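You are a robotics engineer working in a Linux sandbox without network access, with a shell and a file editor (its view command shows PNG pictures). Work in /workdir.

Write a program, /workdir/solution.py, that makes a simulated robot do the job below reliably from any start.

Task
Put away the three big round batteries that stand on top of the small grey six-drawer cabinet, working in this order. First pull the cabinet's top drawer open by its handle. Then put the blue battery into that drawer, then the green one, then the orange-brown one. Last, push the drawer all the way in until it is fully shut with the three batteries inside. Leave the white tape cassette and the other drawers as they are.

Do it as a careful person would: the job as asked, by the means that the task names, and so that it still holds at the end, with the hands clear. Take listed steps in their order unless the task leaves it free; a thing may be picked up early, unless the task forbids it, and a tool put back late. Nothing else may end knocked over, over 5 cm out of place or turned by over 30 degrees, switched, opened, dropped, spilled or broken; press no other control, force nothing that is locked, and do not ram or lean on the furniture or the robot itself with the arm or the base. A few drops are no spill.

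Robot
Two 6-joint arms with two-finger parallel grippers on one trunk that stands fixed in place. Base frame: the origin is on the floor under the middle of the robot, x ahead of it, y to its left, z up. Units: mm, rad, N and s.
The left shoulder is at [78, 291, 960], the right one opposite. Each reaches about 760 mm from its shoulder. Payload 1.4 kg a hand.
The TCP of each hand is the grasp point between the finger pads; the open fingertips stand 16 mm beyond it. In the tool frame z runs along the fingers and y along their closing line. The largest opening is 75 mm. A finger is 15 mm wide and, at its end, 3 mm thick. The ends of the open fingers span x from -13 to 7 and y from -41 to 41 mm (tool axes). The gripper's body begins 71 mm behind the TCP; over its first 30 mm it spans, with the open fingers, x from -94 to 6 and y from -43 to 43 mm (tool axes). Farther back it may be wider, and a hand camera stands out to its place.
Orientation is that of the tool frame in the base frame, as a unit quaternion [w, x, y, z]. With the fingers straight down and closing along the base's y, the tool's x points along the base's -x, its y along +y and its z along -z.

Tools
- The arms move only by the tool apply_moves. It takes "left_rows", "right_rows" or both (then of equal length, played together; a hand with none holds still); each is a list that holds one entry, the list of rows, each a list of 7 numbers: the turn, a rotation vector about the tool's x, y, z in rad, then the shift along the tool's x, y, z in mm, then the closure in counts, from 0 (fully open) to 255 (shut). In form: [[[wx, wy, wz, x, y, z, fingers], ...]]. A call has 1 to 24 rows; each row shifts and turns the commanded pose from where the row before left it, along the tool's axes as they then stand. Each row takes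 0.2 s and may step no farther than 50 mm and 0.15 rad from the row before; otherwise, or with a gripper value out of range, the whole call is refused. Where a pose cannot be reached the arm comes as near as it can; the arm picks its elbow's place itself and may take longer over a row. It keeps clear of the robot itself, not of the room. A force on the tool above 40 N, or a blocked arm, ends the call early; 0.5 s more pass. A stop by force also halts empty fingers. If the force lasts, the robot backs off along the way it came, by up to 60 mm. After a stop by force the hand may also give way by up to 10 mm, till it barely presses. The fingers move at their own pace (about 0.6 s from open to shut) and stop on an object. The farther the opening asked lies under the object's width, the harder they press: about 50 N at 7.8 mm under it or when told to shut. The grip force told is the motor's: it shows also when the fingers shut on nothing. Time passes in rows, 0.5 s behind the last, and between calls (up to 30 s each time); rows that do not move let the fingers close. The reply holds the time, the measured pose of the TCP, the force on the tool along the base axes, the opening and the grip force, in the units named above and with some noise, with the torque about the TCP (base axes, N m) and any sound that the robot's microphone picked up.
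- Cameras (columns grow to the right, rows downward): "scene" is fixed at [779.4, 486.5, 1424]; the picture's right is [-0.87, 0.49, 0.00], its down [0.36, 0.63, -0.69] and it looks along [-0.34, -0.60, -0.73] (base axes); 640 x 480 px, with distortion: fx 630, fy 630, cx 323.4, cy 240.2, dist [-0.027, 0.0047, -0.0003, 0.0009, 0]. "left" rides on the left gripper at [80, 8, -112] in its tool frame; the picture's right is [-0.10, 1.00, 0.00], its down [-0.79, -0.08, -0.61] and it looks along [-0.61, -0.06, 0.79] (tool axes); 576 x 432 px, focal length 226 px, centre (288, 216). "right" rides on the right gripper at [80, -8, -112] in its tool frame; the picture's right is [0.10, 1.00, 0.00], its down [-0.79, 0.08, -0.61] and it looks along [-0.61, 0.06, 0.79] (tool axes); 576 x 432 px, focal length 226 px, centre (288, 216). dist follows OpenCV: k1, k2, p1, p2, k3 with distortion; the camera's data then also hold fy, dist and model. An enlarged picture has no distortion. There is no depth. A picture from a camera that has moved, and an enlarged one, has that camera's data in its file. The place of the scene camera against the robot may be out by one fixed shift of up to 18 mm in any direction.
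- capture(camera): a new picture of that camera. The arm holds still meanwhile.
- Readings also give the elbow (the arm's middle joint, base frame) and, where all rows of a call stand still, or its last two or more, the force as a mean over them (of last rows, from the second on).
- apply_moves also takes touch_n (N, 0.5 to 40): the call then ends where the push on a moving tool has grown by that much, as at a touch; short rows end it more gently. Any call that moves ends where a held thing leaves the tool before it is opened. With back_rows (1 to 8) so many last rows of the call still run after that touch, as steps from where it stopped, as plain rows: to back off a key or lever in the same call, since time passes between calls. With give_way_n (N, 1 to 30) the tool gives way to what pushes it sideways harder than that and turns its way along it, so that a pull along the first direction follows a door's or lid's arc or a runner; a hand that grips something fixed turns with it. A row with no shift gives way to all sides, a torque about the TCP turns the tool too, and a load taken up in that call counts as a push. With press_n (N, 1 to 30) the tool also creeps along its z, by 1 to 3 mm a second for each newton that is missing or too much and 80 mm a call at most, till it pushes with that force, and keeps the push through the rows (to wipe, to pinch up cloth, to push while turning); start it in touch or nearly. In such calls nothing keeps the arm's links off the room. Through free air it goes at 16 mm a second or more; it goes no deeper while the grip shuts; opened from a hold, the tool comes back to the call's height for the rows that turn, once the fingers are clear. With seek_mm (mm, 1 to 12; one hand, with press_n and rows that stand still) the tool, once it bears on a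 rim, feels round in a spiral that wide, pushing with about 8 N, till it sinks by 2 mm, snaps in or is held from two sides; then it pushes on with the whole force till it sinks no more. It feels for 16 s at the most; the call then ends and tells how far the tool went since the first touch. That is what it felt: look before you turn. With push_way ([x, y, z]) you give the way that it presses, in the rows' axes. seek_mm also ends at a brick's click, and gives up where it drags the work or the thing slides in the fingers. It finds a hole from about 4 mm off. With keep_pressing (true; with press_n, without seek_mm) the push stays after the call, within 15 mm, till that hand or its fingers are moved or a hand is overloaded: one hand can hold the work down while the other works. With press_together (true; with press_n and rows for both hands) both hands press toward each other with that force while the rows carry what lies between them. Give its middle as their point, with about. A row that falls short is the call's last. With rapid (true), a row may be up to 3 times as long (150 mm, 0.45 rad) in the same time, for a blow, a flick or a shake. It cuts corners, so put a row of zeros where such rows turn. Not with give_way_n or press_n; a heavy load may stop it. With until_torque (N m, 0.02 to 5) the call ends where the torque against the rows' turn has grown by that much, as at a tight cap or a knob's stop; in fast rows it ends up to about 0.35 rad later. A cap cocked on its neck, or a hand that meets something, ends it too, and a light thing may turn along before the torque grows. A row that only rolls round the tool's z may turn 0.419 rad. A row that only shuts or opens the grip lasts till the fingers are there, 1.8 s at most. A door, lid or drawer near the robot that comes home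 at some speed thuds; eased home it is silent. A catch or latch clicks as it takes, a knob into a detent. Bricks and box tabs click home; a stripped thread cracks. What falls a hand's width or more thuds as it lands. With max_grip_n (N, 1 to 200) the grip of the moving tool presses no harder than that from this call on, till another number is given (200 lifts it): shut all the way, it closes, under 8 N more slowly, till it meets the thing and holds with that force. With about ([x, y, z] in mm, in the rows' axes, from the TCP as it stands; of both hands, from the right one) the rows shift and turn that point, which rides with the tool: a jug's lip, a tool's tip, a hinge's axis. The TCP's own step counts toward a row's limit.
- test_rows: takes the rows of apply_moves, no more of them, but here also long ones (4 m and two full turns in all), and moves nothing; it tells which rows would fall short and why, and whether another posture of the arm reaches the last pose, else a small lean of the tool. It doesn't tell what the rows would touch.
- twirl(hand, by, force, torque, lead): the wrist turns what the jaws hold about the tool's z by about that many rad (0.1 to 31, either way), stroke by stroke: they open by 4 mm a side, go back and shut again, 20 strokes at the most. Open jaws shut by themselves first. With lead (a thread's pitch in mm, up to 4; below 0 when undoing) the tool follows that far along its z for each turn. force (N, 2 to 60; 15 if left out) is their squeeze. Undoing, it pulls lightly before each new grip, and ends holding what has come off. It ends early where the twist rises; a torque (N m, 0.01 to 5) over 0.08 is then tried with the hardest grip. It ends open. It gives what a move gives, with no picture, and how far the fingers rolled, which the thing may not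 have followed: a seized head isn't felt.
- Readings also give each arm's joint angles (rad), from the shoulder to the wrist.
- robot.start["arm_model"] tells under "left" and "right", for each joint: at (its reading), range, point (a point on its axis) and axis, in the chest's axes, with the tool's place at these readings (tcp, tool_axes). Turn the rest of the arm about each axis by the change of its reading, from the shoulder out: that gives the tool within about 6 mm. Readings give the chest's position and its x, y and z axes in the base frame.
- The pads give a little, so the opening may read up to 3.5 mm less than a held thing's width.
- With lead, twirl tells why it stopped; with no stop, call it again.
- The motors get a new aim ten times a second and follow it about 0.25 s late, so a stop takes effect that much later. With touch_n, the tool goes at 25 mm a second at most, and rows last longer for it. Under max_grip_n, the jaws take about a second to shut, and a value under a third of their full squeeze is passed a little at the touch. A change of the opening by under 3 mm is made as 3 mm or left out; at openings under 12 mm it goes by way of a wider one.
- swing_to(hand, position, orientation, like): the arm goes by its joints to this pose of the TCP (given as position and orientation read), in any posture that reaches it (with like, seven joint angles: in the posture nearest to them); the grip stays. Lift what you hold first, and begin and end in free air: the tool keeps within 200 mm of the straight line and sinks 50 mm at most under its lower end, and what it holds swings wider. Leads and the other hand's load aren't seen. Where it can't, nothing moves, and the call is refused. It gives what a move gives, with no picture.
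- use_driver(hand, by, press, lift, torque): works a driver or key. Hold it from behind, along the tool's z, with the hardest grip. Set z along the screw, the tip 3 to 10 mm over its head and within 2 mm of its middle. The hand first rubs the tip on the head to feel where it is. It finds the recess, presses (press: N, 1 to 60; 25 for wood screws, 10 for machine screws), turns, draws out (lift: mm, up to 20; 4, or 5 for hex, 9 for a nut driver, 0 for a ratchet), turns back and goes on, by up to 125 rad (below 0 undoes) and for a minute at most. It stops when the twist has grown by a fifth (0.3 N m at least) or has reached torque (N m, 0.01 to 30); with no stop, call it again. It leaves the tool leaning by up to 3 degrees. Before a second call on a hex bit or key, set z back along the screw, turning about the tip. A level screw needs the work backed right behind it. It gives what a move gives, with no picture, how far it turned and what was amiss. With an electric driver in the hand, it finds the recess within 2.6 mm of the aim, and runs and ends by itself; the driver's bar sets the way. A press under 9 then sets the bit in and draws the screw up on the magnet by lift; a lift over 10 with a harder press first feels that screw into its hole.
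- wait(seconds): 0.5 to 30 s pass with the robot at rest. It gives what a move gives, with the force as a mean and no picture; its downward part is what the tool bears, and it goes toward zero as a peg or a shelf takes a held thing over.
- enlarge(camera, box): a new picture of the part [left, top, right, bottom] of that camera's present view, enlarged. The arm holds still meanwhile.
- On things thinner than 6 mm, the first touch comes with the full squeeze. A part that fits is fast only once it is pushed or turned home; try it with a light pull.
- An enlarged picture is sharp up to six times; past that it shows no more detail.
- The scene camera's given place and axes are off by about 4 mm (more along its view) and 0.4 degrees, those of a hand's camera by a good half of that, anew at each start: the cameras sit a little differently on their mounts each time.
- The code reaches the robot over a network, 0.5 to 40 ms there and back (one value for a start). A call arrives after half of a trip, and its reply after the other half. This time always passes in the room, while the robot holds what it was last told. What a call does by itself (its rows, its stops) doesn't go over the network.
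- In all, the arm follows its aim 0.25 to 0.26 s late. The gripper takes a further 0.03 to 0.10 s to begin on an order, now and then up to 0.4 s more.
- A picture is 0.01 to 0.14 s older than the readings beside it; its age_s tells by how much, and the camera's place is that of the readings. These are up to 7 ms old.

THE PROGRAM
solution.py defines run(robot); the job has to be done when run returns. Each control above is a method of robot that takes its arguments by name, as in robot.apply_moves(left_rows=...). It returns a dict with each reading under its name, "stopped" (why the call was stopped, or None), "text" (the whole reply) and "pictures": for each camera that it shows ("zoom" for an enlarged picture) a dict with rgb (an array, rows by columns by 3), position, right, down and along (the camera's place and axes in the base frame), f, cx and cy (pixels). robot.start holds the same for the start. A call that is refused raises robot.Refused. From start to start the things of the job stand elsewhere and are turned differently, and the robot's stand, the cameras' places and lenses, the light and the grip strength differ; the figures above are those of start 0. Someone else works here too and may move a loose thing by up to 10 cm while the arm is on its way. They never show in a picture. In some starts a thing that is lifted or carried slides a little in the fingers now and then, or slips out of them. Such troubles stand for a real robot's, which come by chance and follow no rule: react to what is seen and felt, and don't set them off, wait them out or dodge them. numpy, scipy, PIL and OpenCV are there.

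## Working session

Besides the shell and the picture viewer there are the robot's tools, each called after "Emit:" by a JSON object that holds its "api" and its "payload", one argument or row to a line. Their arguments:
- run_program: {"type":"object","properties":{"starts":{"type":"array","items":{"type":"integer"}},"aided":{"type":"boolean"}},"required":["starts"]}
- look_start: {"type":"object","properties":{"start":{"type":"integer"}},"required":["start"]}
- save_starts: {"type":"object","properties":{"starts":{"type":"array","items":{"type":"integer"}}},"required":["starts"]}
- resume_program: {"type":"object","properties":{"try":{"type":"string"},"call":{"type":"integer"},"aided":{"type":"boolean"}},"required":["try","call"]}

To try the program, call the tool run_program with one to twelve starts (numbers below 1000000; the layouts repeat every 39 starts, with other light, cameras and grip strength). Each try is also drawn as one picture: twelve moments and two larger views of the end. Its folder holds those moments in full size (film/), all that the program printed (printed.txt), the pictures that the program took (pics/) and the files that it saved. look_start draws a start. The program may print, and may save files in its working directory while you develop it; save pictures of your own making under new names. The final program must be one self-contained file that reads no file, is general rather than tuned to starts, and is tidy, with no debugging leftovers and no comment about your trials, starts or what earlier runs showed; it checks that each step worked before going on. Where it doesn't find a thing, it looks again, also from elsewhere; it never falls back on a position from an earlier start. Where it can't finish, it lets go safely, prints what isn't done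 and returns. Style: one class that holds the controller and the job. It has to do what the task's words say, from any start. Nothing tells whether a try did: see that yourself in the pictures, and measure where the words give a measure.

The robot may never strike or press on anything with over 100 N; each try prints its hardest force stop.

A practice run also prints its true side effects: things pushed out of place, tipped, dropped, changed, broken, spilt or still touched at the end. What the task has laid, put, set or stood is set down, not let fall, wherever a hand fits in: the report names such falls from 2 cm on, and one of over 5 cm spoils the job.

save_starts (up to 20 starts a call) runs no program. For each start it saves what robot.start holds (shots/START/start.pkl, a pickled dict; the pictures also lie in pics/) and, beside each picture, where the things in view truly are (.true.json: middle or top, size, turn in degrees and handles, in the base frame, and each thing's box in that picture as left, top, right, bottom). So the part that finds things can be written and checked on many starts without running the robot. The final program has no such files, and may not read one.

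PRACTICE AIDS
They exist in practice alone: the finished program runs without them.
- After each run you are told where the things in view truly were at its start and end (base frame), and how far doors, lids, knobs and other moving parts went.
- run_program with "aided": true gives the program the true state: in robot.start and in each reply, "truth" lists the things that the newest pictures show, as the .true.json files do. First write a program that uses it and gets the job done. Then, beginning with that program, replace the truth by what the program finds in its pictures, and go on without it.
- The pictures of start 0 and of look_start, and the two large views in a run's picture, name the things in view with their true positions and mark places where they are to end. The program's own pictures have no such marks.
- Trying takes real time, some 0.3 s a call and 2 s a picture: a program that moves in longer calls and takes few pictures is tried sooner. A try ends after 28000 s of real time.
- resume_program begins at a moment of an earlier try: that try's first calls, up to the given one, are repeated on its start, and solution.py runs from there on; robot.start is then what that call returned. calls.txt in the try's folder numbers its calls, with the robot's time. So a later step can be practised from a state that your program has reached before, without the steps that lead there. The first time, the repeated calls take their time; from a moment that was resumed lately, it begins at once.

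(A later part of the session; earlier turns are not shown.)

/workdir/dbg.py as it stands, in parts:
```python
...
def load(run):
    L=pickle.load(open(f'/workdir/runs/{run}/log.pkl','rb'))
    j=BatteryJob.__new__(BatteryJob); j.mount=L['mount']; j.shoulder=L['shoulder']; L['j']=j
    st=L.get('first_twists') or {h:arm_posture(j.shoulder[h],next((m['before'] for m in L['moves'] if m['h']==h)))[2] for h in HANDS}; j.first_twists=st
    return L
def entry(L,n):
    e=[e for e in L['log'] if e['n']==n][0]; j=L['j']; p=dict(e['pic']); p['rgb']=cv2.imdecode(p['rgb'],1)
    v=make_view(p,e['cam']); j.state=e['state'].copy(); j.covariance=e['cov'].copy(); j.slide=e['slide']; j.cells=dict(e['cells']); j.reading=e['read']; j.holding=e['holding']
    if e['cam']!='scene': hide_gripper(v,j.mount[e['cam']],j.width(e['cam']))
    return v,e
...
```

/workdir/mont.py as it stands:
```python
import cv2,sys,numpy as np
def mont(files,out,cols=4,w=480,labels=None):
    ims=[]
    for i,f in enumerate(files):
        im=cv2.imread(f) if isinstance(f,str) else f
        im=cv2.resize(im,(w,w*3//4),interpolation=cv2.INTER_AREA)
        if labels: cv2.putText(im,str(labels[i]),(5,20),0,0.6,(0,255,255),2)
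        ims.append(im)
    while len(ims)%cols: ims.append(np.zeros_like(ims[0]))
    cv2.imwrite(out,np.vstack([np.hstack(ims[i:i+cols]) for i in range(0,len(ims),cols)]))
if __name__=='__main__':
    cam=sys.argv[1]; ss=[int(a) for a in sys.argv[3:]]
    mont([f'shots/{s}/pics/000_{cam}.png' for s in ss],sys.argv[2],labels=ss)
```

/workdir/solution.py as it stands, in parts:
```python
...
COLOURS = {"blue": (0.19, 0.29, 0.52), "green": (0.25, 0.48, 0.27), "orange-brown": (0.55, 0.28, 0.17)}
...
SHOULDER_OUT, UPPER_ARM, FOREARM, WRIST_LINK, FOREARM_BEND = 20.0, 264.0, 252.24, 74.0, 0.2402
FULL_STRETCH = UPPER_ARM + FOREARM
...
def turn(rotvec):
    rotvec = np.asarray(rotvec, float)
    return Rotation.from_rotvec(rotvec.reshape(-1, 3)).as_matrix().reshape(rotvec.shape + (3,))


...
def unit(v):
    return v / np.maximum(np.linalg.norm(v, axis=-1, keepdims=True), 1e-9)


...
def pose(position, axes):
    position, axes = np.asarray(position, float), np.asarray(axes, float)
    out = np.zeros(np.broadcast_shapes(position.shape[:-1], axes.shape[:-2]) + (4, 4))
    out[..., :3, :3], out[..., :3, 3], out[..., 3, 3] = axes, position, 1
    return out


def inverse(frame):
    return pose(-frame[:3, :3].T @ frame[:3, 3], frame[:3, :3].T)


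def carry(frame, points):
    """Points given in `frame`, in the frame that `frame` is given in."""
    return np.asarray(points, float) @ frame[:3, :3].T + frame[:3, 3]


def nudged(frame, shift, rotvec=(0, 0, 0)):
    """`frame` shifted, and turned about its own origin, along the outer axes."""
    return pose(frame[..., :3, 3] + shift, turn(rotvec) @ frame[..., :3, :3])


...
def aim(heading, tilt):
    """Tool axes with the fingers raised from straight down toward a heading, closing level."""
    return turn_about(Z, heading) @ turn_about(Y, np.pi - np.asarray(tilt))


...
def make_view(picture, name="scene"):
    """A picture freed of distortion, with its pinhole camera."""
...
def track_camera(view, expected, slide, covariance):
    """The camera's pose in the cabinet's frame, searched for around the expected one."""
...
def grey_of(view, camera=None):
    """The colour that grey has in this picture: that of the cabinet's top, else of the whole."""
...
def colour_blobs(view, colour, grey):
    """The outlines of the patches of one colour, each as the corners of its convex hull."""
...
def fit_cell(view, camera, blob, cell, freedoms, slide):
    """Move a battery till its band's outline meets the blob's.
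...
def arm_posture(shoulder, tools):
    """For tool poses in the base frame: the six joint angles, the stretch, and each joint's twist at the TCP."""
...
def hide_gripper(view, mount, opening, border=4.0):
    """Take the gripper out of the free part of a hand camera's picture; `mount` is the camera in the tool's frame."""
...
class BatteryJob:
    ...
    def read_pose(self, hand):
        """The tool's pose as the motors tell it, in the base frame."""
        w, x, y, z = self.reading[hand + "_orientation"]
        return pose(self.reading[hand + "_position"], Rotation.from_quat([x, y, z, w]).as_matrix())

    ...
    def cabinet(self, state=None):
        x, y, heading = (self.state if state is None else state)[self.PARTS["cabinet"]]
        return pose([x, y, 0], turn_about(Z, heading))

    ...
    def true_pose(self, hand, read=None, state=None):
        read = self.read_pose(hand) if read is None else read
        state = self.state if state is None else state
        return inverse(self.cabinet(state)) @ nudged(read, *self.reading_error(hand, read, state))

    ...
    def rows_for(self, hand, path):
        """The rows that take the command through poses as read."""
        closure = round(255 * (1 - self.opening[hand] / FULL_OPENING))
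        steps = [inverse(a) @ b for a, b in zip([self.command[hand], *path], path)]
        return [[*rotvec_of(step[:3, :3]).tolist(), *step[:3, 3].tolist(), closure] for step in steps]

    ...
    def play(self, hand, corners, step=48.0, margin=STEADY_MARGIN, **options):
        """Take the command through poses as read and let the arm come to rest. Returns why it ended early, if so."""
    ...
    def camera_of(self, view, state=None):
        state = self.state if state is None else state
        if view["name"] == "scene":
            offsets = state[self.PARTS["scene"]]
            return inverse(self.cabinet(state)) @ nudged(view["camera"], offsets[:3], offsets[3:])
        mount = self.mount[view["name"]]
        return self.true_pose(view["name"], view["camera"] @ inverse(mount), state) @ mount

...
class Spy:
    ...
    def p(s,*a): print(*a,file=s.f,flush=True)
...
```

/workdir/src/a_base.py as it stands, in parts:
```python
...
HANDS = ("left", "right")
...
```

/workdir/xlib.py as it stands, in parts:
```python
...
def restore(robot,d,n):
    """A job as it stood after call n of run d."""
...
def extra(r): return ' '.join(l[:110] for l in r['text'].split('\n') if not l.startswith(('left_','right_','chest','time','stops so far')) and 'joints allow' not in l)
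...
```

View /workdir/runs/035_start19/film.png

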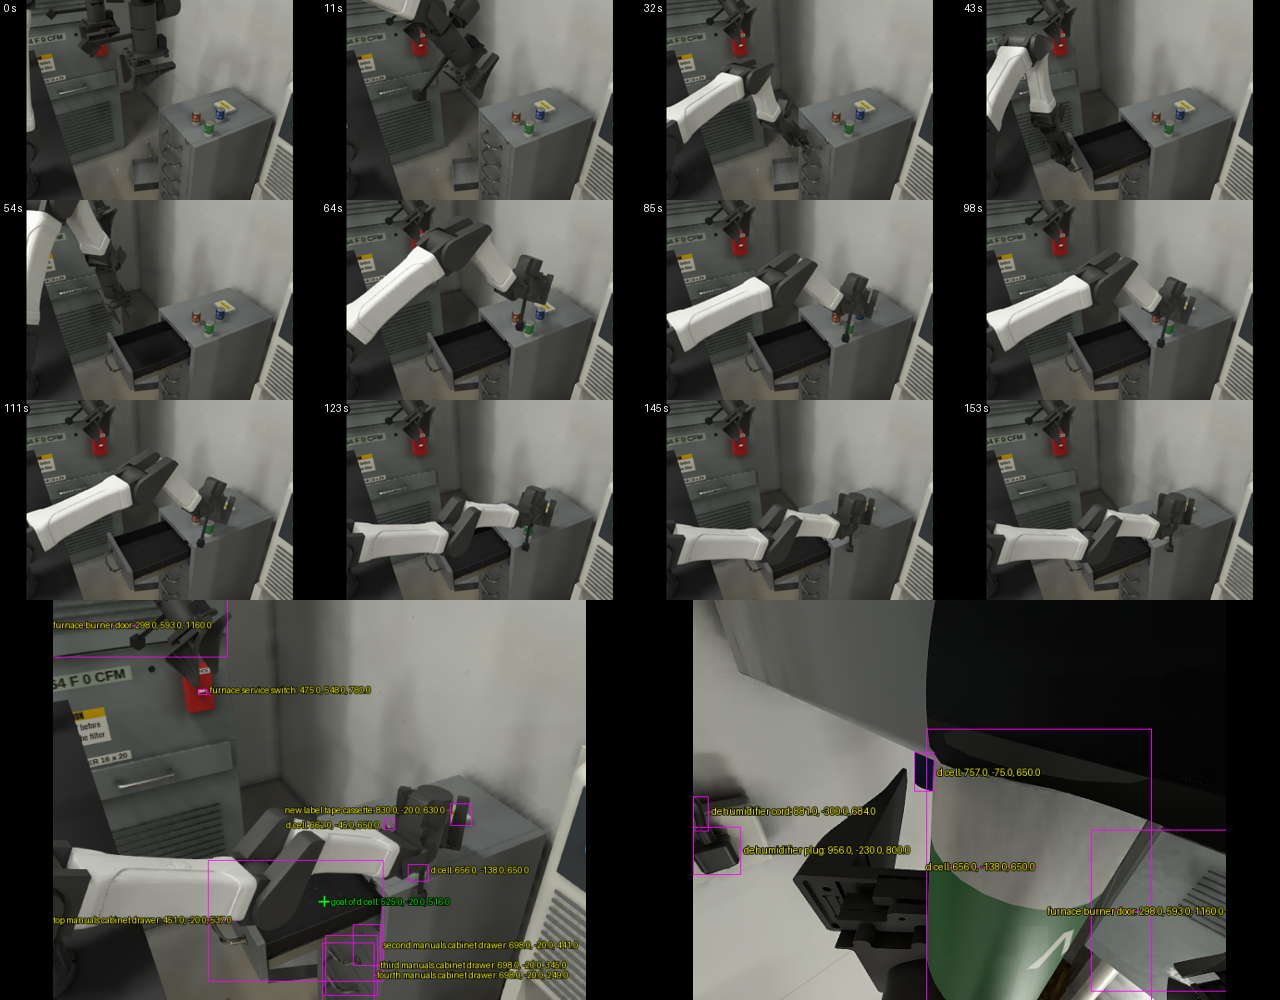

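```bash
cd /workdir && cat m1.py | head -20; python3 m1.py 035_start19 50 96 | cut -c1-220; grep -E "^(57|64|85|86) " runs/035_start19/trace.txt | cut -c1-420; python3 - <<'EOF'
import pickle,numpy as np
np.set_printoptions(precision=3,suppress=True,linewidth=170)
L=pickle.load(open('runs/035_start19/log.pkl','rb'))
for e in L['log']:
    if 50<e['n']<86 and e['cam']=='right': print(e['n'],e['read']['time'],np.array(e['read']['right_joint angles']),e['read']['right_position'])
s=pickle.load(open('shots/19/start.pkl','rb')); print(s['arm_model']['right']['range'])
EOF
```

```text
from dbg import *
import sys
L=load(sys.argv[1]); j=L['j']; a,b=int(sys.argv[2]),int(sys.argv[3])
np.set_printoptions(precision=0,suppress=True,linewidth=200)
for m in L['moves']:
    if a<=m['n']<=b:
        h=m['h']; qc,sc,_=arm_posture(L['shoulder'][h],m['cmds'][-1]); q=np.delete(m['q'],2); q[4]-=np.pi/2; q*=[-1,1,1,1,-1,-1] if h=="left" else 1
        qr,sr,_=arm_posture(L['shoulder'][h],m['read'])
        print(m['n'],h[0],len(m['cmds'])-1,m['st'][:14].ljust(14),'cmd',m['cmds'][-1][:3,3],f'{FULL_STRETCH-sc:.1f}','read-cmd',m['read'][:3,3]-m['cmds'][-1][:3,3],'q',1000*q,'dq',1000*(q-qc))
53 r 7 move<pick_stre cmd [ 710. -104.  694.] 36.4 read-cmd [-1. -1.  4.] q [ 229. 1457. 1014. -466. -314. -199.] dq [  1. -20.  18.   9.   5.  -5.]
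54 r 22 shift<pick_str cmd [747. -93. 694.] -0.8 read-cmd [ 2. -1.  7.] q [ 230. 1794.  281.  -87. -313. -199.] dq [ -1. -31.  41. -18.   3.  -6.]
57 r 7 bend_wrist<low cmd [737. -94. 680.] -0.8 read-cmd [ -5.  -3. -11.] q [ 232. 1806.  314.  -38. -314. -194.] dq [ -2. -19.  74. -42.   2.  -1.]
64 r 7 bend_wrist<low cmd [725. -98. 666.] -0.8 read-cmd [-0. -0.  1.] q [ 232. 1794.  304.   42. -314. -194.] dq [  0. -32.  64. -39.   2.  -1.]
85 r 14 bend_wrist<pic cmd [751. -78. 706.] -0.8 read-cmd [28.  1. 80.] q [ 243. 1772.  188. -209. -316. -195.] dq [ -7. -54. -52. -77.  -0.  -2.]
86 r 24 shift<pick_str cmd [722. -87. 729.] 33.8 read-cmd [ 70.  12. 123.] q [ 239. 1773.   89. -297. -330. -201.] dq [  -9.  332. -879.  177.  -12.   -7.]
92 r 24 move<travel<pa cmd [ 567. -213.  894.] 167.1 read-cmd [ 213.  135. -108.] q [ 237. 1744.  274. -300. -330. -201.] dq [  188.  1284. -1623.  -172.   170.   285.]
94 r 24 move<travel<pa cmd [ 608. -187.  851.] 144.8 read-cmd [ 143.  103. -147.] q [ 237. 1751.  480. -380. -341. -192.] dq [  139.  1070. -1296.   -87.   123.   220.]
95 r 10 shift<park<sur cmd [751. -84. 752.] 15.6 read-cmd [-22.  -4. -98.] q [ 229. 1831.  464. -374. -389. -187.] dq [  -8.  296. -269.   42.  -48.    4.]
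96 r 10 shift<park<sur cmd [760. -96. 752.] 2.3 read-cmd [ -35.   10. -102.] q [ 215. 1871.  459. -471. -463. -168.] dq [  13.  222.   30. -319.  -47.   28.]
57 77.6 r 7 bend_wrist<lower_by_sight<pick_stretched<pick<stow [132.7 -83.8 682.2] F [-3 -2  0] w 74.9
64 87.3 r 7 bend_wrist<lower_by_sight<pick_stretched<pick<stow [130.3 -84.2 679.7] F [ 1  2 -1] w 74.9
85 116.6 r 14 bend_wrist<pick_stretched<pick<stow [183.1 -65.2 799.6] F [5 1 8] w 74.9
86 121.0 r 24 shift<pick_stretched<pick<stow [193.7 -63.3 865.6] F [10  3  0] w 74.9 stopped in row 20 (right hand): the force on the tool passed its limit at 40 N (the readings are from after the stop); the commanded pose is now the measured one
52 65.5 [ 0.236  1.309  0.     1.15  -0.417  1.302 -0.187] [700.4, -108.7, 730.2]
56 75.6 [ 0.23   1.794  0.     0.29  -0.087  1.258 -0.199] [747.7, -94.6, 696.7]
59 80.2 [ 0.232  1.78   0.     0.309 -0.04   1.258 -0.194] [740.2, -94.6, 689.3]
61 82.7 [ 0.232  1.78   0.     0.309 -0.04   1.258 -0.194] [740.2, -94.3, 689.4]
63 85.3 [ 0.234  1.78   0.     0.307 -0.04   1.258 -0.194] [740.2, -94.2, 689.5]
66 89.9 [ 0.232  1.794  0.     0.304  0.042  1.257 -0.194] [725.0, -97.9, 666.9]
68 92.5 [ 0.232  1.794  0.     0.304  0.042  1.257 -0.194] [725.0, -97.9, 666.9]
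70 95.0 [ 0.232  1.794  0.     0.305  0.042  1.258 -0.194] [724.9, -97.9, 666.8]
72 97.6 [ 0.232  1.794  0.     0.305  0.042  1.258 -0.194] [724.9, -97.8, 666.8]
74 100.2 [ 0.232  1.794  0.     0.305  0.042  1.258 -0.194] [724.8, -97.8, 666.7]
76 102.8 [ 0.232  1.794  0.     0.305  0.042  1.258 -0.194] [724.8, -97.8, 666.7]
78 105.4 [ 0.232  1.794  0.     0.305  0.042  1.258 -0.194] [724.7, -97.8, 666.7]
80 108.0 [ 0.232  1.794  0.     0.305  0.042  1.258 -0.194] [724.7, -97.7, 666.6]
82 110.6 [ 0.234  1.794  0.     0.305  0.042  1.258 -0.194] [724.7, -97.7, 666.6]
84 113.2 [ 0.234  1.794  0.     0.307  0.042  1.258 -0.194] [724.6, -97.7, 666.6]
[[-2.58309, 3.01942], [-1.53589, 2.05949], [0.0, 0.0], [0.03491, 3.05433], [-1.53589, 1.53589], [0.03491, 3.10669], [-2.05949, 2.05949]]
```

```bash
cd /workdir && cat dbg.py; python3 - <<'EOF'
from dbg import *
import json,glob
np.set_printoptions(precision=1,suppress=True,linewidth=170)
out=[]
for s in range(39):
    st=pickle.load(open(f'shots/{s}/start.pkl','rb'))
    ch=np.array(st['chest position'])
    sh={h:ch+[*st['arm_model'][h]['point'][0][:2],st['arm_model'][h]['point'][1][2]] for h in HANDS}
    cells={}
    for f in glob.glob(f'shots/{s}/**/*.true.json',recursive=True)+glob.glob(f'shots/{s}/*.true.json'):
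        d=json.load(open(f))
        for x in (d if isinstance(d,list) else d.get('things',[])):
            if x['name']=='d cell': cells[tuple(np.round(x['centre']))]=1
    r=[min(np.hypot(*(np.array(c)-sh[h])[:2]) for h in HANDS) for c in cells]
    print(s,sh['right'],np.sort(r)[::-1])
EOF
```

```text
import glob,pickle,json,time,sys
from mont import mont
_s=''.join(open(_f).read() for _f in sorted(glob.glob('/workdir/src/[a-y]_*.py'))); open('/tmp/all.py','w').write(_s); exec(compile(_s,'/tmp/all.py','exec'))
np.set_printoptions(precision=1,suppress=True,linewidth=170)
def true_cab(truth):
    t=[t for t in truth if t['name'].startswith('top man')][0]; a=-np.array(t['axis']); a/=np.linalg.norm(a)
    o=np.array(t['handles'][0])+(40+t['now'])*a; o[2]=0
    return pose(o,turn(np.arctan2(a[1],a[0])*Z))
def shot(s):
    return pickle.load(open(f'/workdir/shots/{s}/start.pkl','rb')),json.load(open(f'/workdir/shots/{s}/pics/000_scene.true.json'))['things']
def draw(view,cam,slide=0,im=None,col=(0,0,255)):
    im=view['rgb'][...,::-1].copy() if im is None else im
    m,h,s=edge_pieces(cam[:3,3],slide)[:3]
    for u in project(view,cam,m):
        if np.isfinite(u).all() and abs(u).max()<2000: cv2.circle(im,(round(u[0]*16),round(u[1]*16)),20,col,-1,cv2.LINE_AA,4)
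    return im
def rpose(r,h):
    q=r[h+'_orientation']; return pose(r[h+'_position'],Rotation.from_quat([*q[1:],q[0]]).as_matrix())
def dd(a,b):
    d=difference(a,b); d[3:]=np.degrees(d[3:]); return d
def load(run):
    L=pickle.load(open(f'/workdir/runs/{run}/log.pkl','rb'))
    j=BatteryJob.__new__(BatteryJob); j.mount=L['mount']; j.shoulder=L['shoulder']; L['j']=j
    st=L.get('first_twists') or {h:arm_posture(j.shoulder[h],next((m['before'] for m in L['moves'] if m['h']==h)))[2] for h in HANDS}; j.first_twists=st
    return L
def entry(L,n):
    e=[e for e in L['log'] if e['n']==n][0]; j=L['j']; p=dict(e['pic']); p['rgb']=cv2.imdecode(p['rgb'],1)
    v=make_view(p,e['cam']); j.state=e['state'].copy(); j.covariance=e['cov'].copy(); j.slide=e['slide']; j.cells=dict(e['cells']); j.reading=e['read']; j.holding=e['holding']
    if e['cam']!='scene': hide_gripper(v,j.mount[e['cam']],j.width(e['cam']))
    return v,e
def dots(im,px,col=(0,0,255),r=1.2):
    for u in px:
        if np.isfinite(u).all() and abs(u).max()<2000: cv2.circle(im,(round(u[0]*16),round(u[1]*16)),int(r*16),col,-1,cv2.LINE_AA,4)
    return im
0 [  60.1 -300.   960.1] [644.4 605.9 554.7]
1 [  60.  -300.1  960.1] [736.3 637.3 607.1]
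2 [  60.  -300.   960.1] [640.7 639.9 502.5]
3 [  60.  -299.9  960.1] [686.5 669.6 638. ]
4 [  60. -300.  960.] [669.8 645.4 568.1]
5 [  60.1 -299.9  960.1] [598.2 559.3 540.3]
6 [  60.1 -300.1  960. ] [730.9 655.1 632.9]
7 [  60.1 -300.1  960. ] [673.5 593.5 557.7]
8 [  59.8 -300.2  960. ] [706.8 691.4 624.5]
9 [  59.9 -300.1  959.9] [551.5 534.7 476. ]
10 [  60.3 -299.9  960. ] [735.5 708.6 619.6]
11 [  60.  -300.1  960. ] [726.7 658.3 632.4]
12 [  60.1 -300.   959.9] [606.6 589.7 525.6]
13 [  60.1 -300.   960. ] [677.4 605.  572.5]
14 [  59.9 -300.   960.1] [656.3 647.6 606.9]
15 [  60.  -299.9  960.2] [603.3 517.4 452.2]
16 [  60.  -300.   959.9] [738.5 735.3 673.6]
17 [  60.  -299.9  960.2] [701.1 616.6 593.7]
18 [  60.  -300.1  960. ] [712.3 583.1 576.1]
19 [  59.9 -299.9  960. ] [732.5 653.8 628.6]
20 [  60. -300.  960.] [708.8 642.  593.9]
21 [  60.  -299.9  960.1] [697.5 651.7 613.4]
22 [  59.9 -300.   960. ] [690.4 649.8 553.8]
23 [  60. -300.  960.] [698.9 673.  618.7]
24 [  60.  -300.   960.1] [628.5 562.  515.8]
25 [  59.9 -300.1  960.1] [678.2 666.6 618.7]
26 [  60.1 -299.9  959.9] [658.4 573.6 435.6]
27 [  60.  -299.9  960.1] [711.8 580.9 568.9]
28 [  60. -300.  960.] [611.4 590.1 527.5]
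29 [  59.9 -299.9  959.9] [708.9 667.4 566.3]
30 [  59.8 -300.2  960.1] [712.3 695.6 689.8]
31 [  59.9 -300.   960. ] [687.1 658.7 647.8]
32 [  60.  -300.1  960.1] [656.3 603.5 555. ]
33 [  60.  -300.1  960.1] [667.2 573.7 563.3]
34 [  59.9 -300.   960. ] [686.  597.6 564.8]
35 [  60.  -300.1  960. ] [711.6 629.4 601. ]
36 [  59.8 -299.9  960. ] [727.8 645.3 635.2]
37 [  59.9 -300.   960. ] [649.7 620.4 563.1]
38 [  59.8 -300.   960.1] [721.2 622.6 580. ]
```

```bash
cd /workdir && cat >> xlib.py <<'EOF'
class Far:
    def __init__(s,robot,d,n,h,name):
        s.r=robot; s.j=j=restore(robot,d,n); s.h=h; s.cell=j.cells[name]; s.name=name; s.sh=j.shoulder[h]
    def stretched(s,p,margin):
        for _ in range(12):
            e=FULL_STRETCH-margin-arm_posture(s.sh,p)[1]; w=p[:3,3]-s.sh; p=nudged(p,e*unit(w*[1,1,0]))
        return p
    def go(s,path):
        j=s.j; r=j.reading=s.r.apply_moves(**{s.h+'_rows':[j.rows_for(s.h,path)]}); j.command[s.h]=path[-1]
        if extra(r): print('  !',extra(r))
    def like(s,p,b=None):
        q=arm_posture(s.sh,p)[0]
        if b is not None: d=b+FOREARM_BEND-q[2]; q[1:4]+=d*np.array([-0.489,1,-0.511])
        q=q*([-1,1,1,1,-1,-1] if s.h=='left' else 1); q[4]+=np.pi/2
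        return np.insert(q,2,0).tolist()
    def swing(s,p,b=None):
        x,y,z,w=Rotation.from_matrix(p[:3,:3]).as_quat()
        try: r=s.j.reading=s.r.swing_to(hand=s.h,position=p[:3,3].tolist(),orientation=[w,x,y,z],like=s.like(p,b))
        except s.r.Refused as e: print('refused',str(e)[:200]); return
        s.j.command[s.h]=p
        if extra(r): print('  !',extra(r))
    def true(s):
        j=s.j; h=s.h
        v=make_view(s.r.capture(camera=h)['pictures'][h],h); hide_gripper(v,j.mount[h],75); cam=j.camera_of(v)
        b=colour_blobs(v,COLOURS[s.name],grey_of(v))
        if not b: return np.full(3,np.nan)
        f=fit_cell(v,cam,b[0],s.cell,np.diag([25,25,25,0,0,0])[:3],None)
        T=nudged(j.true_pose(h,v['camera']@inverse(j.mount[h])),s.cell[:3,3]-f[:3,3]); tip=carry(T,16*Z)-s.cell[:3,3]
        return np.array([tip[2]-23.3,tip@unit(T[:3,2]*[1,1,0]),tip@T[:3,1]])
    def b(s): return round(1000*(s.j.reading[s.h+'_joint angles'][3]-FOREARM_BEND))
    def film(s,tag,n=3,dt=0.6,pic=True):
        o=[[s.b(),round(s.j.read_pose(s.h)[2,3]-s.j.command[s.h][2,3])]]
        for k in range(n):
            s.j.reading=s.r.wait(seconds=dt); o.append([s.b(),round(s.j.read_pose(s.h)[2,3]-s.j.command[s.h][2,3])])
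        o=np.array(o).T; print(tag,'b',o[0],'dz',o[1],'up/bite/side',s.true() if pic else '','chest',s.j.reading['chest position'])
EOF
cat > x5.py <<'EOF'
def run(robot):
    x=Far(robot,'035_start19',53,'right','blue'); B=nudged(x.j.command['right'],45*Z)
    x.go([B]*2); x.swing(x.stretched(B,20)); x.go([x.stretched(B,m) for m in (15,12,10,8,7,6,5,4,3,3,3)]); x.film('m3',1)
    for m in (2,1.5,1.2,1,0.8,0.6,0.5,0.4,0.3,0.2,0.1,0,-0.1,-0.2,-0.3,-0.4,-0.5,-0.6,-0.8):
        x.go([x.stretched(B,m)]*3); x.film(f'm{m}',3)
        if x.b()<-20 or x.j.reading['stopped']: break
EOF
cat src/[a-y]_*.py xlib.py x5.py > solution.py
```

```text
(no output)
```

Emit:
{"api": "resume_program", "payload": {
  "try": "035_start19",
  "call": 53
}}

```text
start 19: the program ran to its end; ended at 161 s after 100 calls; force stops 0; side effects: none; picture: runs/036_start19/film.png
truly, at the start (base frame, mm): top manuals cabinet drawer middle [698.0, -20.0, 537.0], slid to 0.0 (shut 0.0, open 315.0); d cell middle [757.0, -75.0, 650.0], turned -73.0 degrees; d cell middle [664.0, -126.0, 650.0], turned -136.0 degrees; d cell middle [662.0, -45.0, 650.0], turned -52.0 degrees; dehumidifier power button middle [612.0, -465.0, 920.0], slid to -0.0 (shut 0.0, open 4.0)
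truly, at the end (base frame, mm): top manuals cabinet drawer middle [451.0, -20.0, 537.0], slid to 246.3 (shut 0.0, open 315.0); d cell middle [757.0, -75.0, 650.0], turned -73.0 degrees; top manuals cabinet drawer inside top [525.0, -20.0, 516.0], turned -90.0 degrees; d cell middle [664.0, -126.0, 650.0], turned -136.0 degrees; d cell middle [662.0, -45.0, 650.0], turned -52.0 degrees; new label tape cassette middle [830.0, -20.0, 630.0], turned 90.0 degrees; dehumidifier plug middle [956.0, -230.0, 800.0], turned -90.0 degrees; dehumidifier cord middle [881.0, -300.0, 684.0]; furnace service switch middle [475.0, 548.0, 780.0], turned to 50.0 degrees (shut 0.0, open 50.0); second manuals cabinet drawer middle [698.0, -20.0, 441.0], slid to 0.0 (shut 0.0, open 315.0); furnace burner door middle [298.0, 593.0, 1160.0], turned to 0.0 degrees (shut 0.0, open 100.0); dehumidifier power button middle [612.0, -465.0, 920.0], slid to -0.0 (shut 0.0, open 4.0); third manuals cabinet drawer middle [698.0, -20.0, 345.0], slid to 0.0 (shut 0.0, open 315.0)
truly, parts that move: top manuals cabinet drawer slides from 0 (shut) to 315 (open) mm: 0 at the start, 0 to 246.3 on the way, 246.3 at the end; dehumidifier power button slides from 0 (shut) to 4 (open) mm: -0 at the start, -0 to -0 on the way, -0 at the end; furnace burner door turns from 0 (shut) to 100 (open) degrees: 0 at the start, 0 to 0 on the way, 0 at the end; second manuals cabinet drawer slides from 0 (shut) to 315 (open) mm: 0 at the start, 0 to 0 on the way, 0 at the end; third manuals cabinet drawer slides from 0 (shut) to 315 (open) mm: 0 at the start, 0 to 0 on the way, 0 at the end; fourth manuals cabinet drawer slides from 0 (shut) to 315 (open) mm: 0 at the start, 0 to 0 on the way, 0 at the end; fifth manuals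 cabinet drawer slides from 0 (shut) to 315 (open) mm: 0 at the start, 0 to 0 on the way, 0 at the end; furnace service switch turns from 0 (shut) to 50 (open) degrees: 50 at the start, 50 to 50 on the way, 50 at the end
m3 b [200 207] dz [ 0 -3] up/bite/side [ 65.4 -23.3  -6. ] chest [-0.1, 0.1, 960.0]
m2 b [177 179 179 179] dz [-9 -9 -9 -9] up/bite/side [ 60.  -30.4  -3.6] chest [-0.1, 0.1, 960.0]
m1.5 b [147 147 147 147] dz [-16 -16 -16 -16] up/bite/side [ 53.2 -37.5  -1.4] chest [-0.1, 0.1, 960.0]
m1.2 b [83 92 93 93] dz [-17 -21 -21 -21] up/bite/side [ 48.5 -44.2   0.5] chest [-0.1, 0.1, 960.0]
m1 b [93 93 93 93] dz [-21 -21 -21 -21] up/bite/side [ 49.2 -44.7   0.9] chest [-0.1, 0.1, 960.0]
m0.8 b [95 95 97 95] dz [-21 -21 -21 -21] up/bite/side [ 49.5 -44.1   1.1] chest [-0.1, 0.1, 960.0]
m0.6 b [149 147 147 147] dz [-15 -14 -14 -14] up/bite/side [ 57.1 -42.8   0.7] chest [-0.1, 0.1, 960.0]
m0.5 b [79 78 78 78] dz [1 1 1 1] up/bite/side [ 71.1 -23.5  -4.5] chest [-0.1, 0.1, 960.0]
m0.4 b [78 78 78 78] dz [1 1 1 1] up/bite/side [ 70.5 -21.8  -4. ] chest [-0.1, 0.1, 960.0]
m0.3 b [78 78 78 78] dz [1 1 1 1] up/bite/side [ 70.7 -22.2  -3.9] chest [-0.1, 0.1, 960.0]
m0.2 b [64 64 55 55] dz [21  5  9  9] up/bite/side [ 76.4  -3.8 -11.3] chest [-0.1, 0.1, 960.0]
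m0.1 b [55 53 53 53] dz [9 9 9 9] up/bite/side [ 76.6  -3.1 -11.3] chest [-0.1, 0.1, 960.0]
m0 b [55 53 78 78] dz [-33 -14 -15 -15] up/bite/side [ 55.7 -38.8   0.5] chest [-0.1, 0.1, 960.0]
m-0.1 b [78 78 79 79] dz [-15 -15 -15 -15] up/bite/side [ 55.7 -38.4   0.6] chest [-0.1, 0.1, 960.0]
m-0.2 b [79 79 79 79] dz [-15 -15 -15 -14] up/bite/side [ 55.7 -38.2   0.6] chest [-0.1, 0.1, 960.0]
m-0.3 b [81 81 81 81] dz [-14 -14 -14   6] up/bite/side [ 63.9 -28.   -2.2] chest [-0.1, 0.1, 960.0]
m-0.4 b [81 79 79 79] dz [6 6 6 6] up/bite/side [ 75.8 -14.9  -5.6] chest [-0.1, 0.1, 960.0]
m-0.5 b [79 78 78 78] dz [6 6 6 6] up/bite/side [ 76.2 -15.4  -5.5] chest [-0.1, 0.1, 960.0]
m-0.6 b [78 78 76 76] dz [6 6 7 7] up/bite/side [ 76.3 -15.1  -5.6] chest [-0.1, 0.1, 960.0]
m-0.8 b [76 65 65 65] dz [7 7 7 7] up/bite/side [ 76.1 -14.7  -5.4] chest [-0.1, 0.1, 960.0]
```

```bash
cd /workdir && cat > x5.py <<'EOF'
def run(robot):
    x=Far(robot,'035_start19',53,'right','blue'); B=nudged(x.j.command['right'],75*Z)
    x.go([nudged(B,-35*Z),B]); x.swing(x.stretched(B,10)); x.film('m10',1)
    def exact(p,b):
        p=x.stretched(p,1.0); q,_,tw=arm_posture(x.sh,p); d=b+FOREARM_BEND-q[2]
        for k,f in ((3,-0.511),(2,1),(1,-0.489)):
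            ax=tw[3:,k]; pt=p0[:3,3]+np.cross(ax,tw[:3,k]) if k<3 else None
            if k==3: p0=p.copy(); pt=p0[:3,3]+np.cross(ax,tw[:3,k])
            R=turn(ax*d*f); p=pose(pt+R@(p[:3,3]-pt),R@p[:3,:3])
        q[1:4]+=d*np.array([-0.489,1,-0.511]); q=q*([-1,1,1,1,-1,-1] if x.h=='left' else 1); q[4]+=np.pi/2
        return p,np.insert(q,2,0).tolist()
    for b in (0.1,0.06,0.04,0.03,0.02,0.01,0.0,0.0,-0.01):
        p,like=exact(B,b); a,c,e,w=Rotation.from_matrix(p[:3,:3]).as_quat()
        t=x.j.reading['time']
        x.j.reading=robot.swing_to(hand='right',position=p[:3,3].tolist(),orientation=[w,a,c,e],like=like); x.j.command['right']=p
        x.film(f'b{b} m{FULL_STRETCH-arm_posture(x.sh,p)[1]:.3f} t{x.j.reading["time"]-t:.1f}',5)
        print('    dq',1000*(np.array(x.j.reading['right_joint angles'])-like))
        if x.b()<-30 or x.j.reading['stopped']: break
EOF
cat src/[a-y]_*.py xlib.py x5.py > solution.py
```

```text
(no output)
```

Emit:
{"api": "resume_program", "payload": {
  "try": "035_start19",
  "call": 53
}}

```text
start 19: the program ran to its end; ended at 129 s after 67 calls; force stops 0; side effects: none; picture: runs/037_start19/film.png
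truly, at the start (base frame, mm): top manuals cabinet drawer middle [698.0, -20.0, 537.0], slid to 0.0 (shut 0.0, open 315.0); d cell middle [757.0, -75.0, 650.0], turned -73.0 degrees; d cell middle [664.0, -126.0, 650.0], turned -136.0 degrees; d cell middle [662.0, -45.0, 650.0], turned -52.0 degrees; dehumidifier power button middle [612.0, -465.0, 920.0], slid to -0.0 (shut 0.0, open 4.0)
truly, at the end (base frame, mm): top manuals cabinet drawer middle [451.0, -20.0, 537.0], slid to 246.3 (shut 0.0, open 315.0); d cell middle [757.0, -75.0, 650.0], turned -73.0 degrees; top manuals cabinet drawer inside top [525.0, -20.0, 516.0], turned -90.0 degrees; d cell middle [664.0, -126.0, 650.0], turned -136.0 degrees; d cell middle [662.0, -45.0, 650.0], turned -52.0 degrees; new label tape cassette middle [830.0, -20.0, 630.0], turned 90.0 degrees; dehumidifier plug middle [956.0, -230.0, 800.0], turned -90.0 degrees; dehumidifier cord middle [881.0, -300.0, 684.0]; furnace service switch middle [475.0, 548.0, 780.0], turned to 50.0 degrees (shut 0.0, open 50.0); second manuals cabinet drawer middle [698.0, -20.0, 441.0], slid to 0.0 (shut 0.0, open 315.0); dehumidifier power button middle [612.0, -465.0, 920.0], slid to -0.0 (shut 0.0, open 4.0); furnace burner door middle [298.0, 593.0, 1160.0], turned to 0.0 degrees (shut 0.0, open 100.0)
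truly, parts that move: top manuals cabinet drawer slides from 0 (shut) to 315 (open) mm: 0 at the start, 0 to 246.3 on the way, 246.3 at the end; dehumidifier power button slides from 0 (shut) to 4 (open) mm: -0 at the start, -0 to -0 on the way, -0 at the end; second manuals cabinet drawer slides from 0 (shut) to 315 (open) mm: 0 at the start, 0 to 0 on the way, 0 at the end; furnace service switch turns from 0 (shut) to 50 (open) degrees: 50 at the start, 50 to 50 on the way, 50 at the end; third manuals cabinet drawer slides from 0 (shut) to 315 (open) mm: 0 at the start, 0 to 0 on the way, 0 at the end; furnace burner door turns from 0 (shut) to 100 (open) degrees: 0 at the start, 0 to 0 on the way, 0 at the end
m10 b [394 383] dz [-3 -6] up/bite/side [ 93.7 -22.5  -8.6] chest [-0.1, 0.1, 960.0]
b0.1 m0.645 t1.0 b [118 102 106 116 116 116] dz [ -3 -15 -15 -19 -19 -19] up/bite/side [ 80.8 -28.9  -3.5] chest [-0.1, 0.1, 960.0]
    dq [-3.4 16.9  0.  15.8  3.3 -0.1 -7.2]
b0.06 m0.232 t0.9 b [76 76 76 74 72 72] dz [ 7 12 12 12 13 13] up/bite/side [nan nan nan] chest [-0.1, 0.1, 960.0]
    dq [ -1.4 -21.6   0.   11.8 -10.1   0.9  -7.2]
b0.04 m0.103 t0.8 b [72 72 72 71 71 71] dz [13 13 13 13 13 13] up/bite/side [nan nan nan] chest [-0.1, 0.1, 960.0]
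    dq [ -1.4 -31.4   0.   30.8 -19.4   0.9  -7.2]
b0.03 m0.058 t0.8 b [71 71 71 69 69 69] dz [13 13 12 12 12 12] up/bite/side [nan nan nan] chest [-0.1, 0.1, 960.0]
    dq [ -1.4 -35.3   0.   38.8 -24.5   0.9  -5.2]
b0.02 m0.026 t0.8 b [69 69 69 69 67 67] dz [12 12 12 12 12 12] up/bite/side [nan nan nan] chest [-0.1, 0.1, 960.0]
    dq [ -1.4 -40.2   0.   46.8 -29.6   0.9  -5.2]
b0.01 m0.006 t0.8 b [67 67 67 67 67 67] dz [12 12 12 12 12 12] up/bite/side [nan nan nan] chest [-0.1, 0.1, 960.0]
    dq [ -1.4 -43.1   0.   56.8 -34.7   0.9  -5.2]
b0.0 m0.000 t0.8 b [67 65 65 65 65 65] dz [12 12 12 12 12 12] up/bite/side [nan nan nan] chest [-0.1, 0.1, 960.0]
    dq [ -1.4 -46.    0.   64.8 -39.8   0.9  -5.2]
b0.0 m0.000 t0.8 b [65 65 65 65 65 64] dz [12 12 12 12 11 11] up/bite/side [nan nan nan] chest [-0.1, 0.1, 960.0]
    dq [ -1.4 -46.    0.   63.8 -39.8   0.9  -5.2]
b-0.01 m0.006 t0.8 b [64 64 64 64 64 64] dz [11 11 11 11 11 11] up/bite/side [nan nan nan] chest [-0.1, 0.1, 960.0]
    dq [ -1.4 -48.9   0.   73.8 -42.9   0.9  -5.2]
```

```bash
cd /workdir && sed -n '/^def refine_camera/,/^def cabinet_guesses/p' src/c_cab.py; cat > m9.py <<'EOF'
from dbg import *
import sys,os
d=sys.argv[1]; L=load('035_start19'); v,e=entry(L,52); j=L['j']; h='right'
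for f in sorted(glob.glob(f'runs/{d}/pics/*_right.json'))[:60]:
    p=json.load(open(f)); 
    print(f,{k:p[k] for k in list(p)[:12]}); break
print(sorted(os.listdir(f'runs/{d}/pics'))[:10])
EOF
python3 m9.py 037_start19 | cut -c1-900
```

```text
def refine_camera(view, camera, pieces, expected, information):
    """Fit the camera's pose to the edges, given how well it is known already.

    Returns the pose, the support in the picture, the share of edges met, and the information."""
    total, support, share = information, 0.0, 0.0
    for span in (9, 7, 5, 3, 2):
        index, found, normals, weights = match_pieces(view, camera, pieces, span)
        if len(index) < 4:
            break
        points = pieces[0][index]
        for _ in range(4):
            arm = points - camera[:3, 3]
            local = arm @ camera[:3, :3]
            misfit = np.nan_to_num(((pixels_of(view, local) - found) * normals).sum(1), nan=99)
            slope = np.c_[normals, -(normals * local[:, :2]).sum(1) / local[:, 2]]
            slope = (slope * view["f"] / local[:, 2:]) @ camera[:3, :3].T
            jacobian = -np.c_[slope, np.cross(arm, slope)]
            trust = weights / (1 + (misfit / (0.45 * span)) ** 2) ** 2
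            total = jacobian.T * trust @ jacobian + information
            change = np.linalg.solve(total, -jacobian.T @ (trust * misfit)
                                     - information @ difference(camera, expected))
            camera = nudged(camera, change[:3], change[3:])
        support = trust.sum()
        share = np.mean((np.abs(misfit) < 1) & (weights > 0.1))
    away = difference(camera, expected)
    return camera, support - 0.3 * away @ information @ away, share, total


def track_camera(view, expected, slide, covariance):
    """The camera's pose in the cabinet's frame, searched for around the expected one."""
    pieces = edge_pieces(expected[:3, 3], slide)
    sigma = np.sqrt(np.diag(covariance))
    limit = 3 * np.hypot(sigma[3:].max(), sigma[:3].max() / 500)
    pan, roll = (np.linspace(-limit, limit, 2 * int(limit / s + 0.5) + 1) for s in (6 / view["f"], 0.025))
    turns = grid(pan, pan, roll)
    turns = turns[np.linalg.norm(turns, axis=1) <= 1.2 * limit]
    starts = best_cameras(view, expected[:3, :3] @ turn(turns), np.tile(expected[:3, 3], (len(turns), 1)),
                          pieces, 3 * (turns ** 2).sum(1) / limit ** 2, keep=8)
    information = np.linalg.inv(covariance)
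    return max((refine_camera(view, start, pieces, expected, information) for start in [expected] + starts),
               key=lambda fit: fit[1])


def cabinet_guesses(view, near, turn_sigma):
runs/037_start19/pics/071_right.json {'position': [641.6, -177.6, 736.3], 'right': [-0.5885, 0.7967, -0.1376], 'down': [-0.2657, -0.0298, 0.9635], 'along': [0.7636, 0.6036, 0.2293], 'f': 226.1, 'cx': 288.0, 'cy': 216.0, 'age_s': 0.046}
['071_right.json', '071_right.png', '079_right.json', '079_right.png', '087_right.json', '087_right.png', '095_right.json', '095_right.png', '103_right.json', '103_right.png']
```

View /workdir/runs/037_start19/film.png

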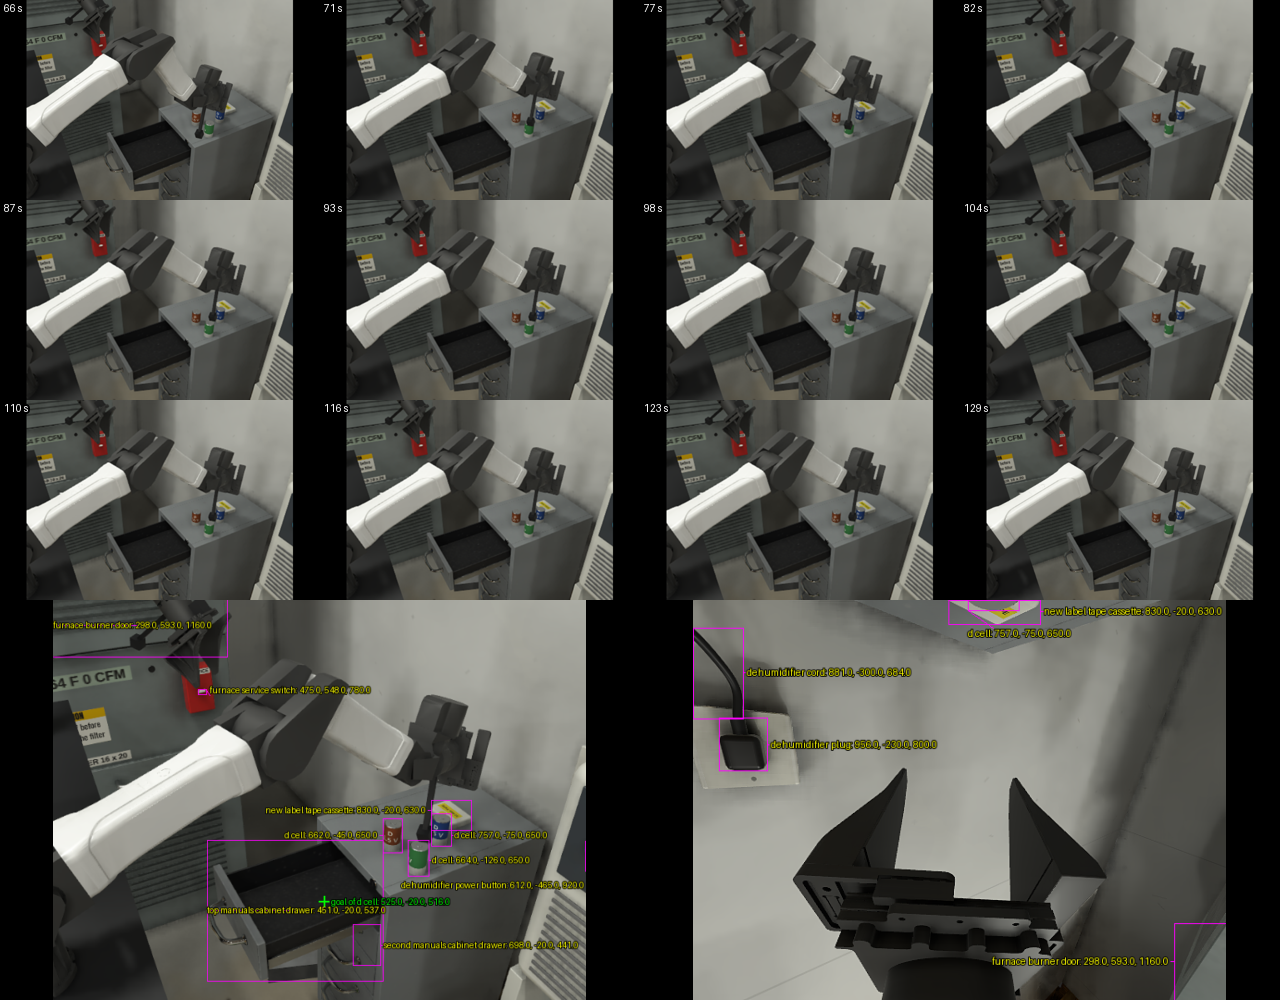

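```bash
cd /workdir && cat >> xlib.py <<'EOF'
def _exact(x,p,b):
    p=x.stretched(p,1.0); q,_,tw=arm_posture(x.sh,p); d=b+FOREARM_BEND-q[2]; p0=p.copy()
    for k,f in ((3,-0.511),(2,1),(1,-0.489)):
        ax=tw[3:,k]; pt=p0[:3,3]+np.cross(ax,tw[:3,k])
        R=turn(ax*d*f); p=pose(pt+R@(p[:3,3]-pt),R@p[:3,:3])
    q[1:4]+=d*np.array([-0.489,1,-0.511]); q=q*([-1,1,1,1,-1,-1] if x.h=='left' else 1); q[4]+=np.pi/2
    return p,np.insert(q,2,0).tolist()
def _swing_exact(x,B,b):
    p,like=_exact(x,B,b); a,c,e,w=Rotation.from_matrix(p[:3,:3]).as_quat()
    x.j.reading=x.r.swing_to(hand=x.h,position=p[:3,3].tolist(),orientation=[w,a,c,e],like=like); x.j.command[x.h]=p
def _true(s):
    j=s.j; h=s.h
    v=make_view(s.r.capture(camera=h)['pictures'][h],h); hide_gripper(v,j.mount[h],75); cam=j.camera_of(v)
    c,sup,_,_=track_camera(v,cam,j.slide,np.diag([18,8,12,.01,.03,.01])**2)
    T=j.cabinet()@c@inverse(j.mount[h]); q,st,_=arm_posture(s.sh,T)
    return f'true margin {FULL_STRETCH-st:.1f} z-cmd {T[2,3]-j.command[h][2,3]:.0f} sup {sup:.0f}'
def _film(s,tag,n=3,dt=0.6):
    o=[[s.b(),round(s.j.read_pose(s.h)[2,3]-s.j.command[s.h][2,3])]]
    for k in range(n):
        s.j.reading=s.r.wait(seconds=dt); o.append([s.b(),round(s.j.read_pose(s.h)[2,3]-s.j.command[s.h][2,3])])
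    o=np.array(o).T; print(tag,'b',o[0],'dz',o[1],s.true())
Far.swing_exact=_swing_exact; Far.true=_true; Far.film=_film
def high(x,tilt=35,z=800):
    return pose([700,-110,z],aim(0.29,np.radians(tilt)))
EOF
cat > x5.py <<'EOF'
def run(robot):
    x=Far(robot,'035_start19',53,'right','blue'); B=high(x)
    x.j.play('right',[nudged(x.j.command['right'],70*Z),x.stretched(B,60)],20); x.film('m60',1)
    for m in (30,15,8,4):
        x.j.play('right',[x.stretched(B,m)]); x.film(f'm{m}',2)
    for b in (0.02,0.0):
        x.j.play('right',[x.stretched(B,15)])
        x.swing_exact(B,b); x.film(f'swing{b}',5); x.film('',2,3)
    for m in (-0.5,-1,-1.3,-1.6,-1.9,-2.2):
        x.go([x.stretched(B,m)]*3); x.film(f'm{m}',4)
        if x.b()<-30 or x.j.reading['stopped']: break
EOF
cat src/[a-y]_*.py xlib.py x5.py > solution.py
```

```text
(no output)
```

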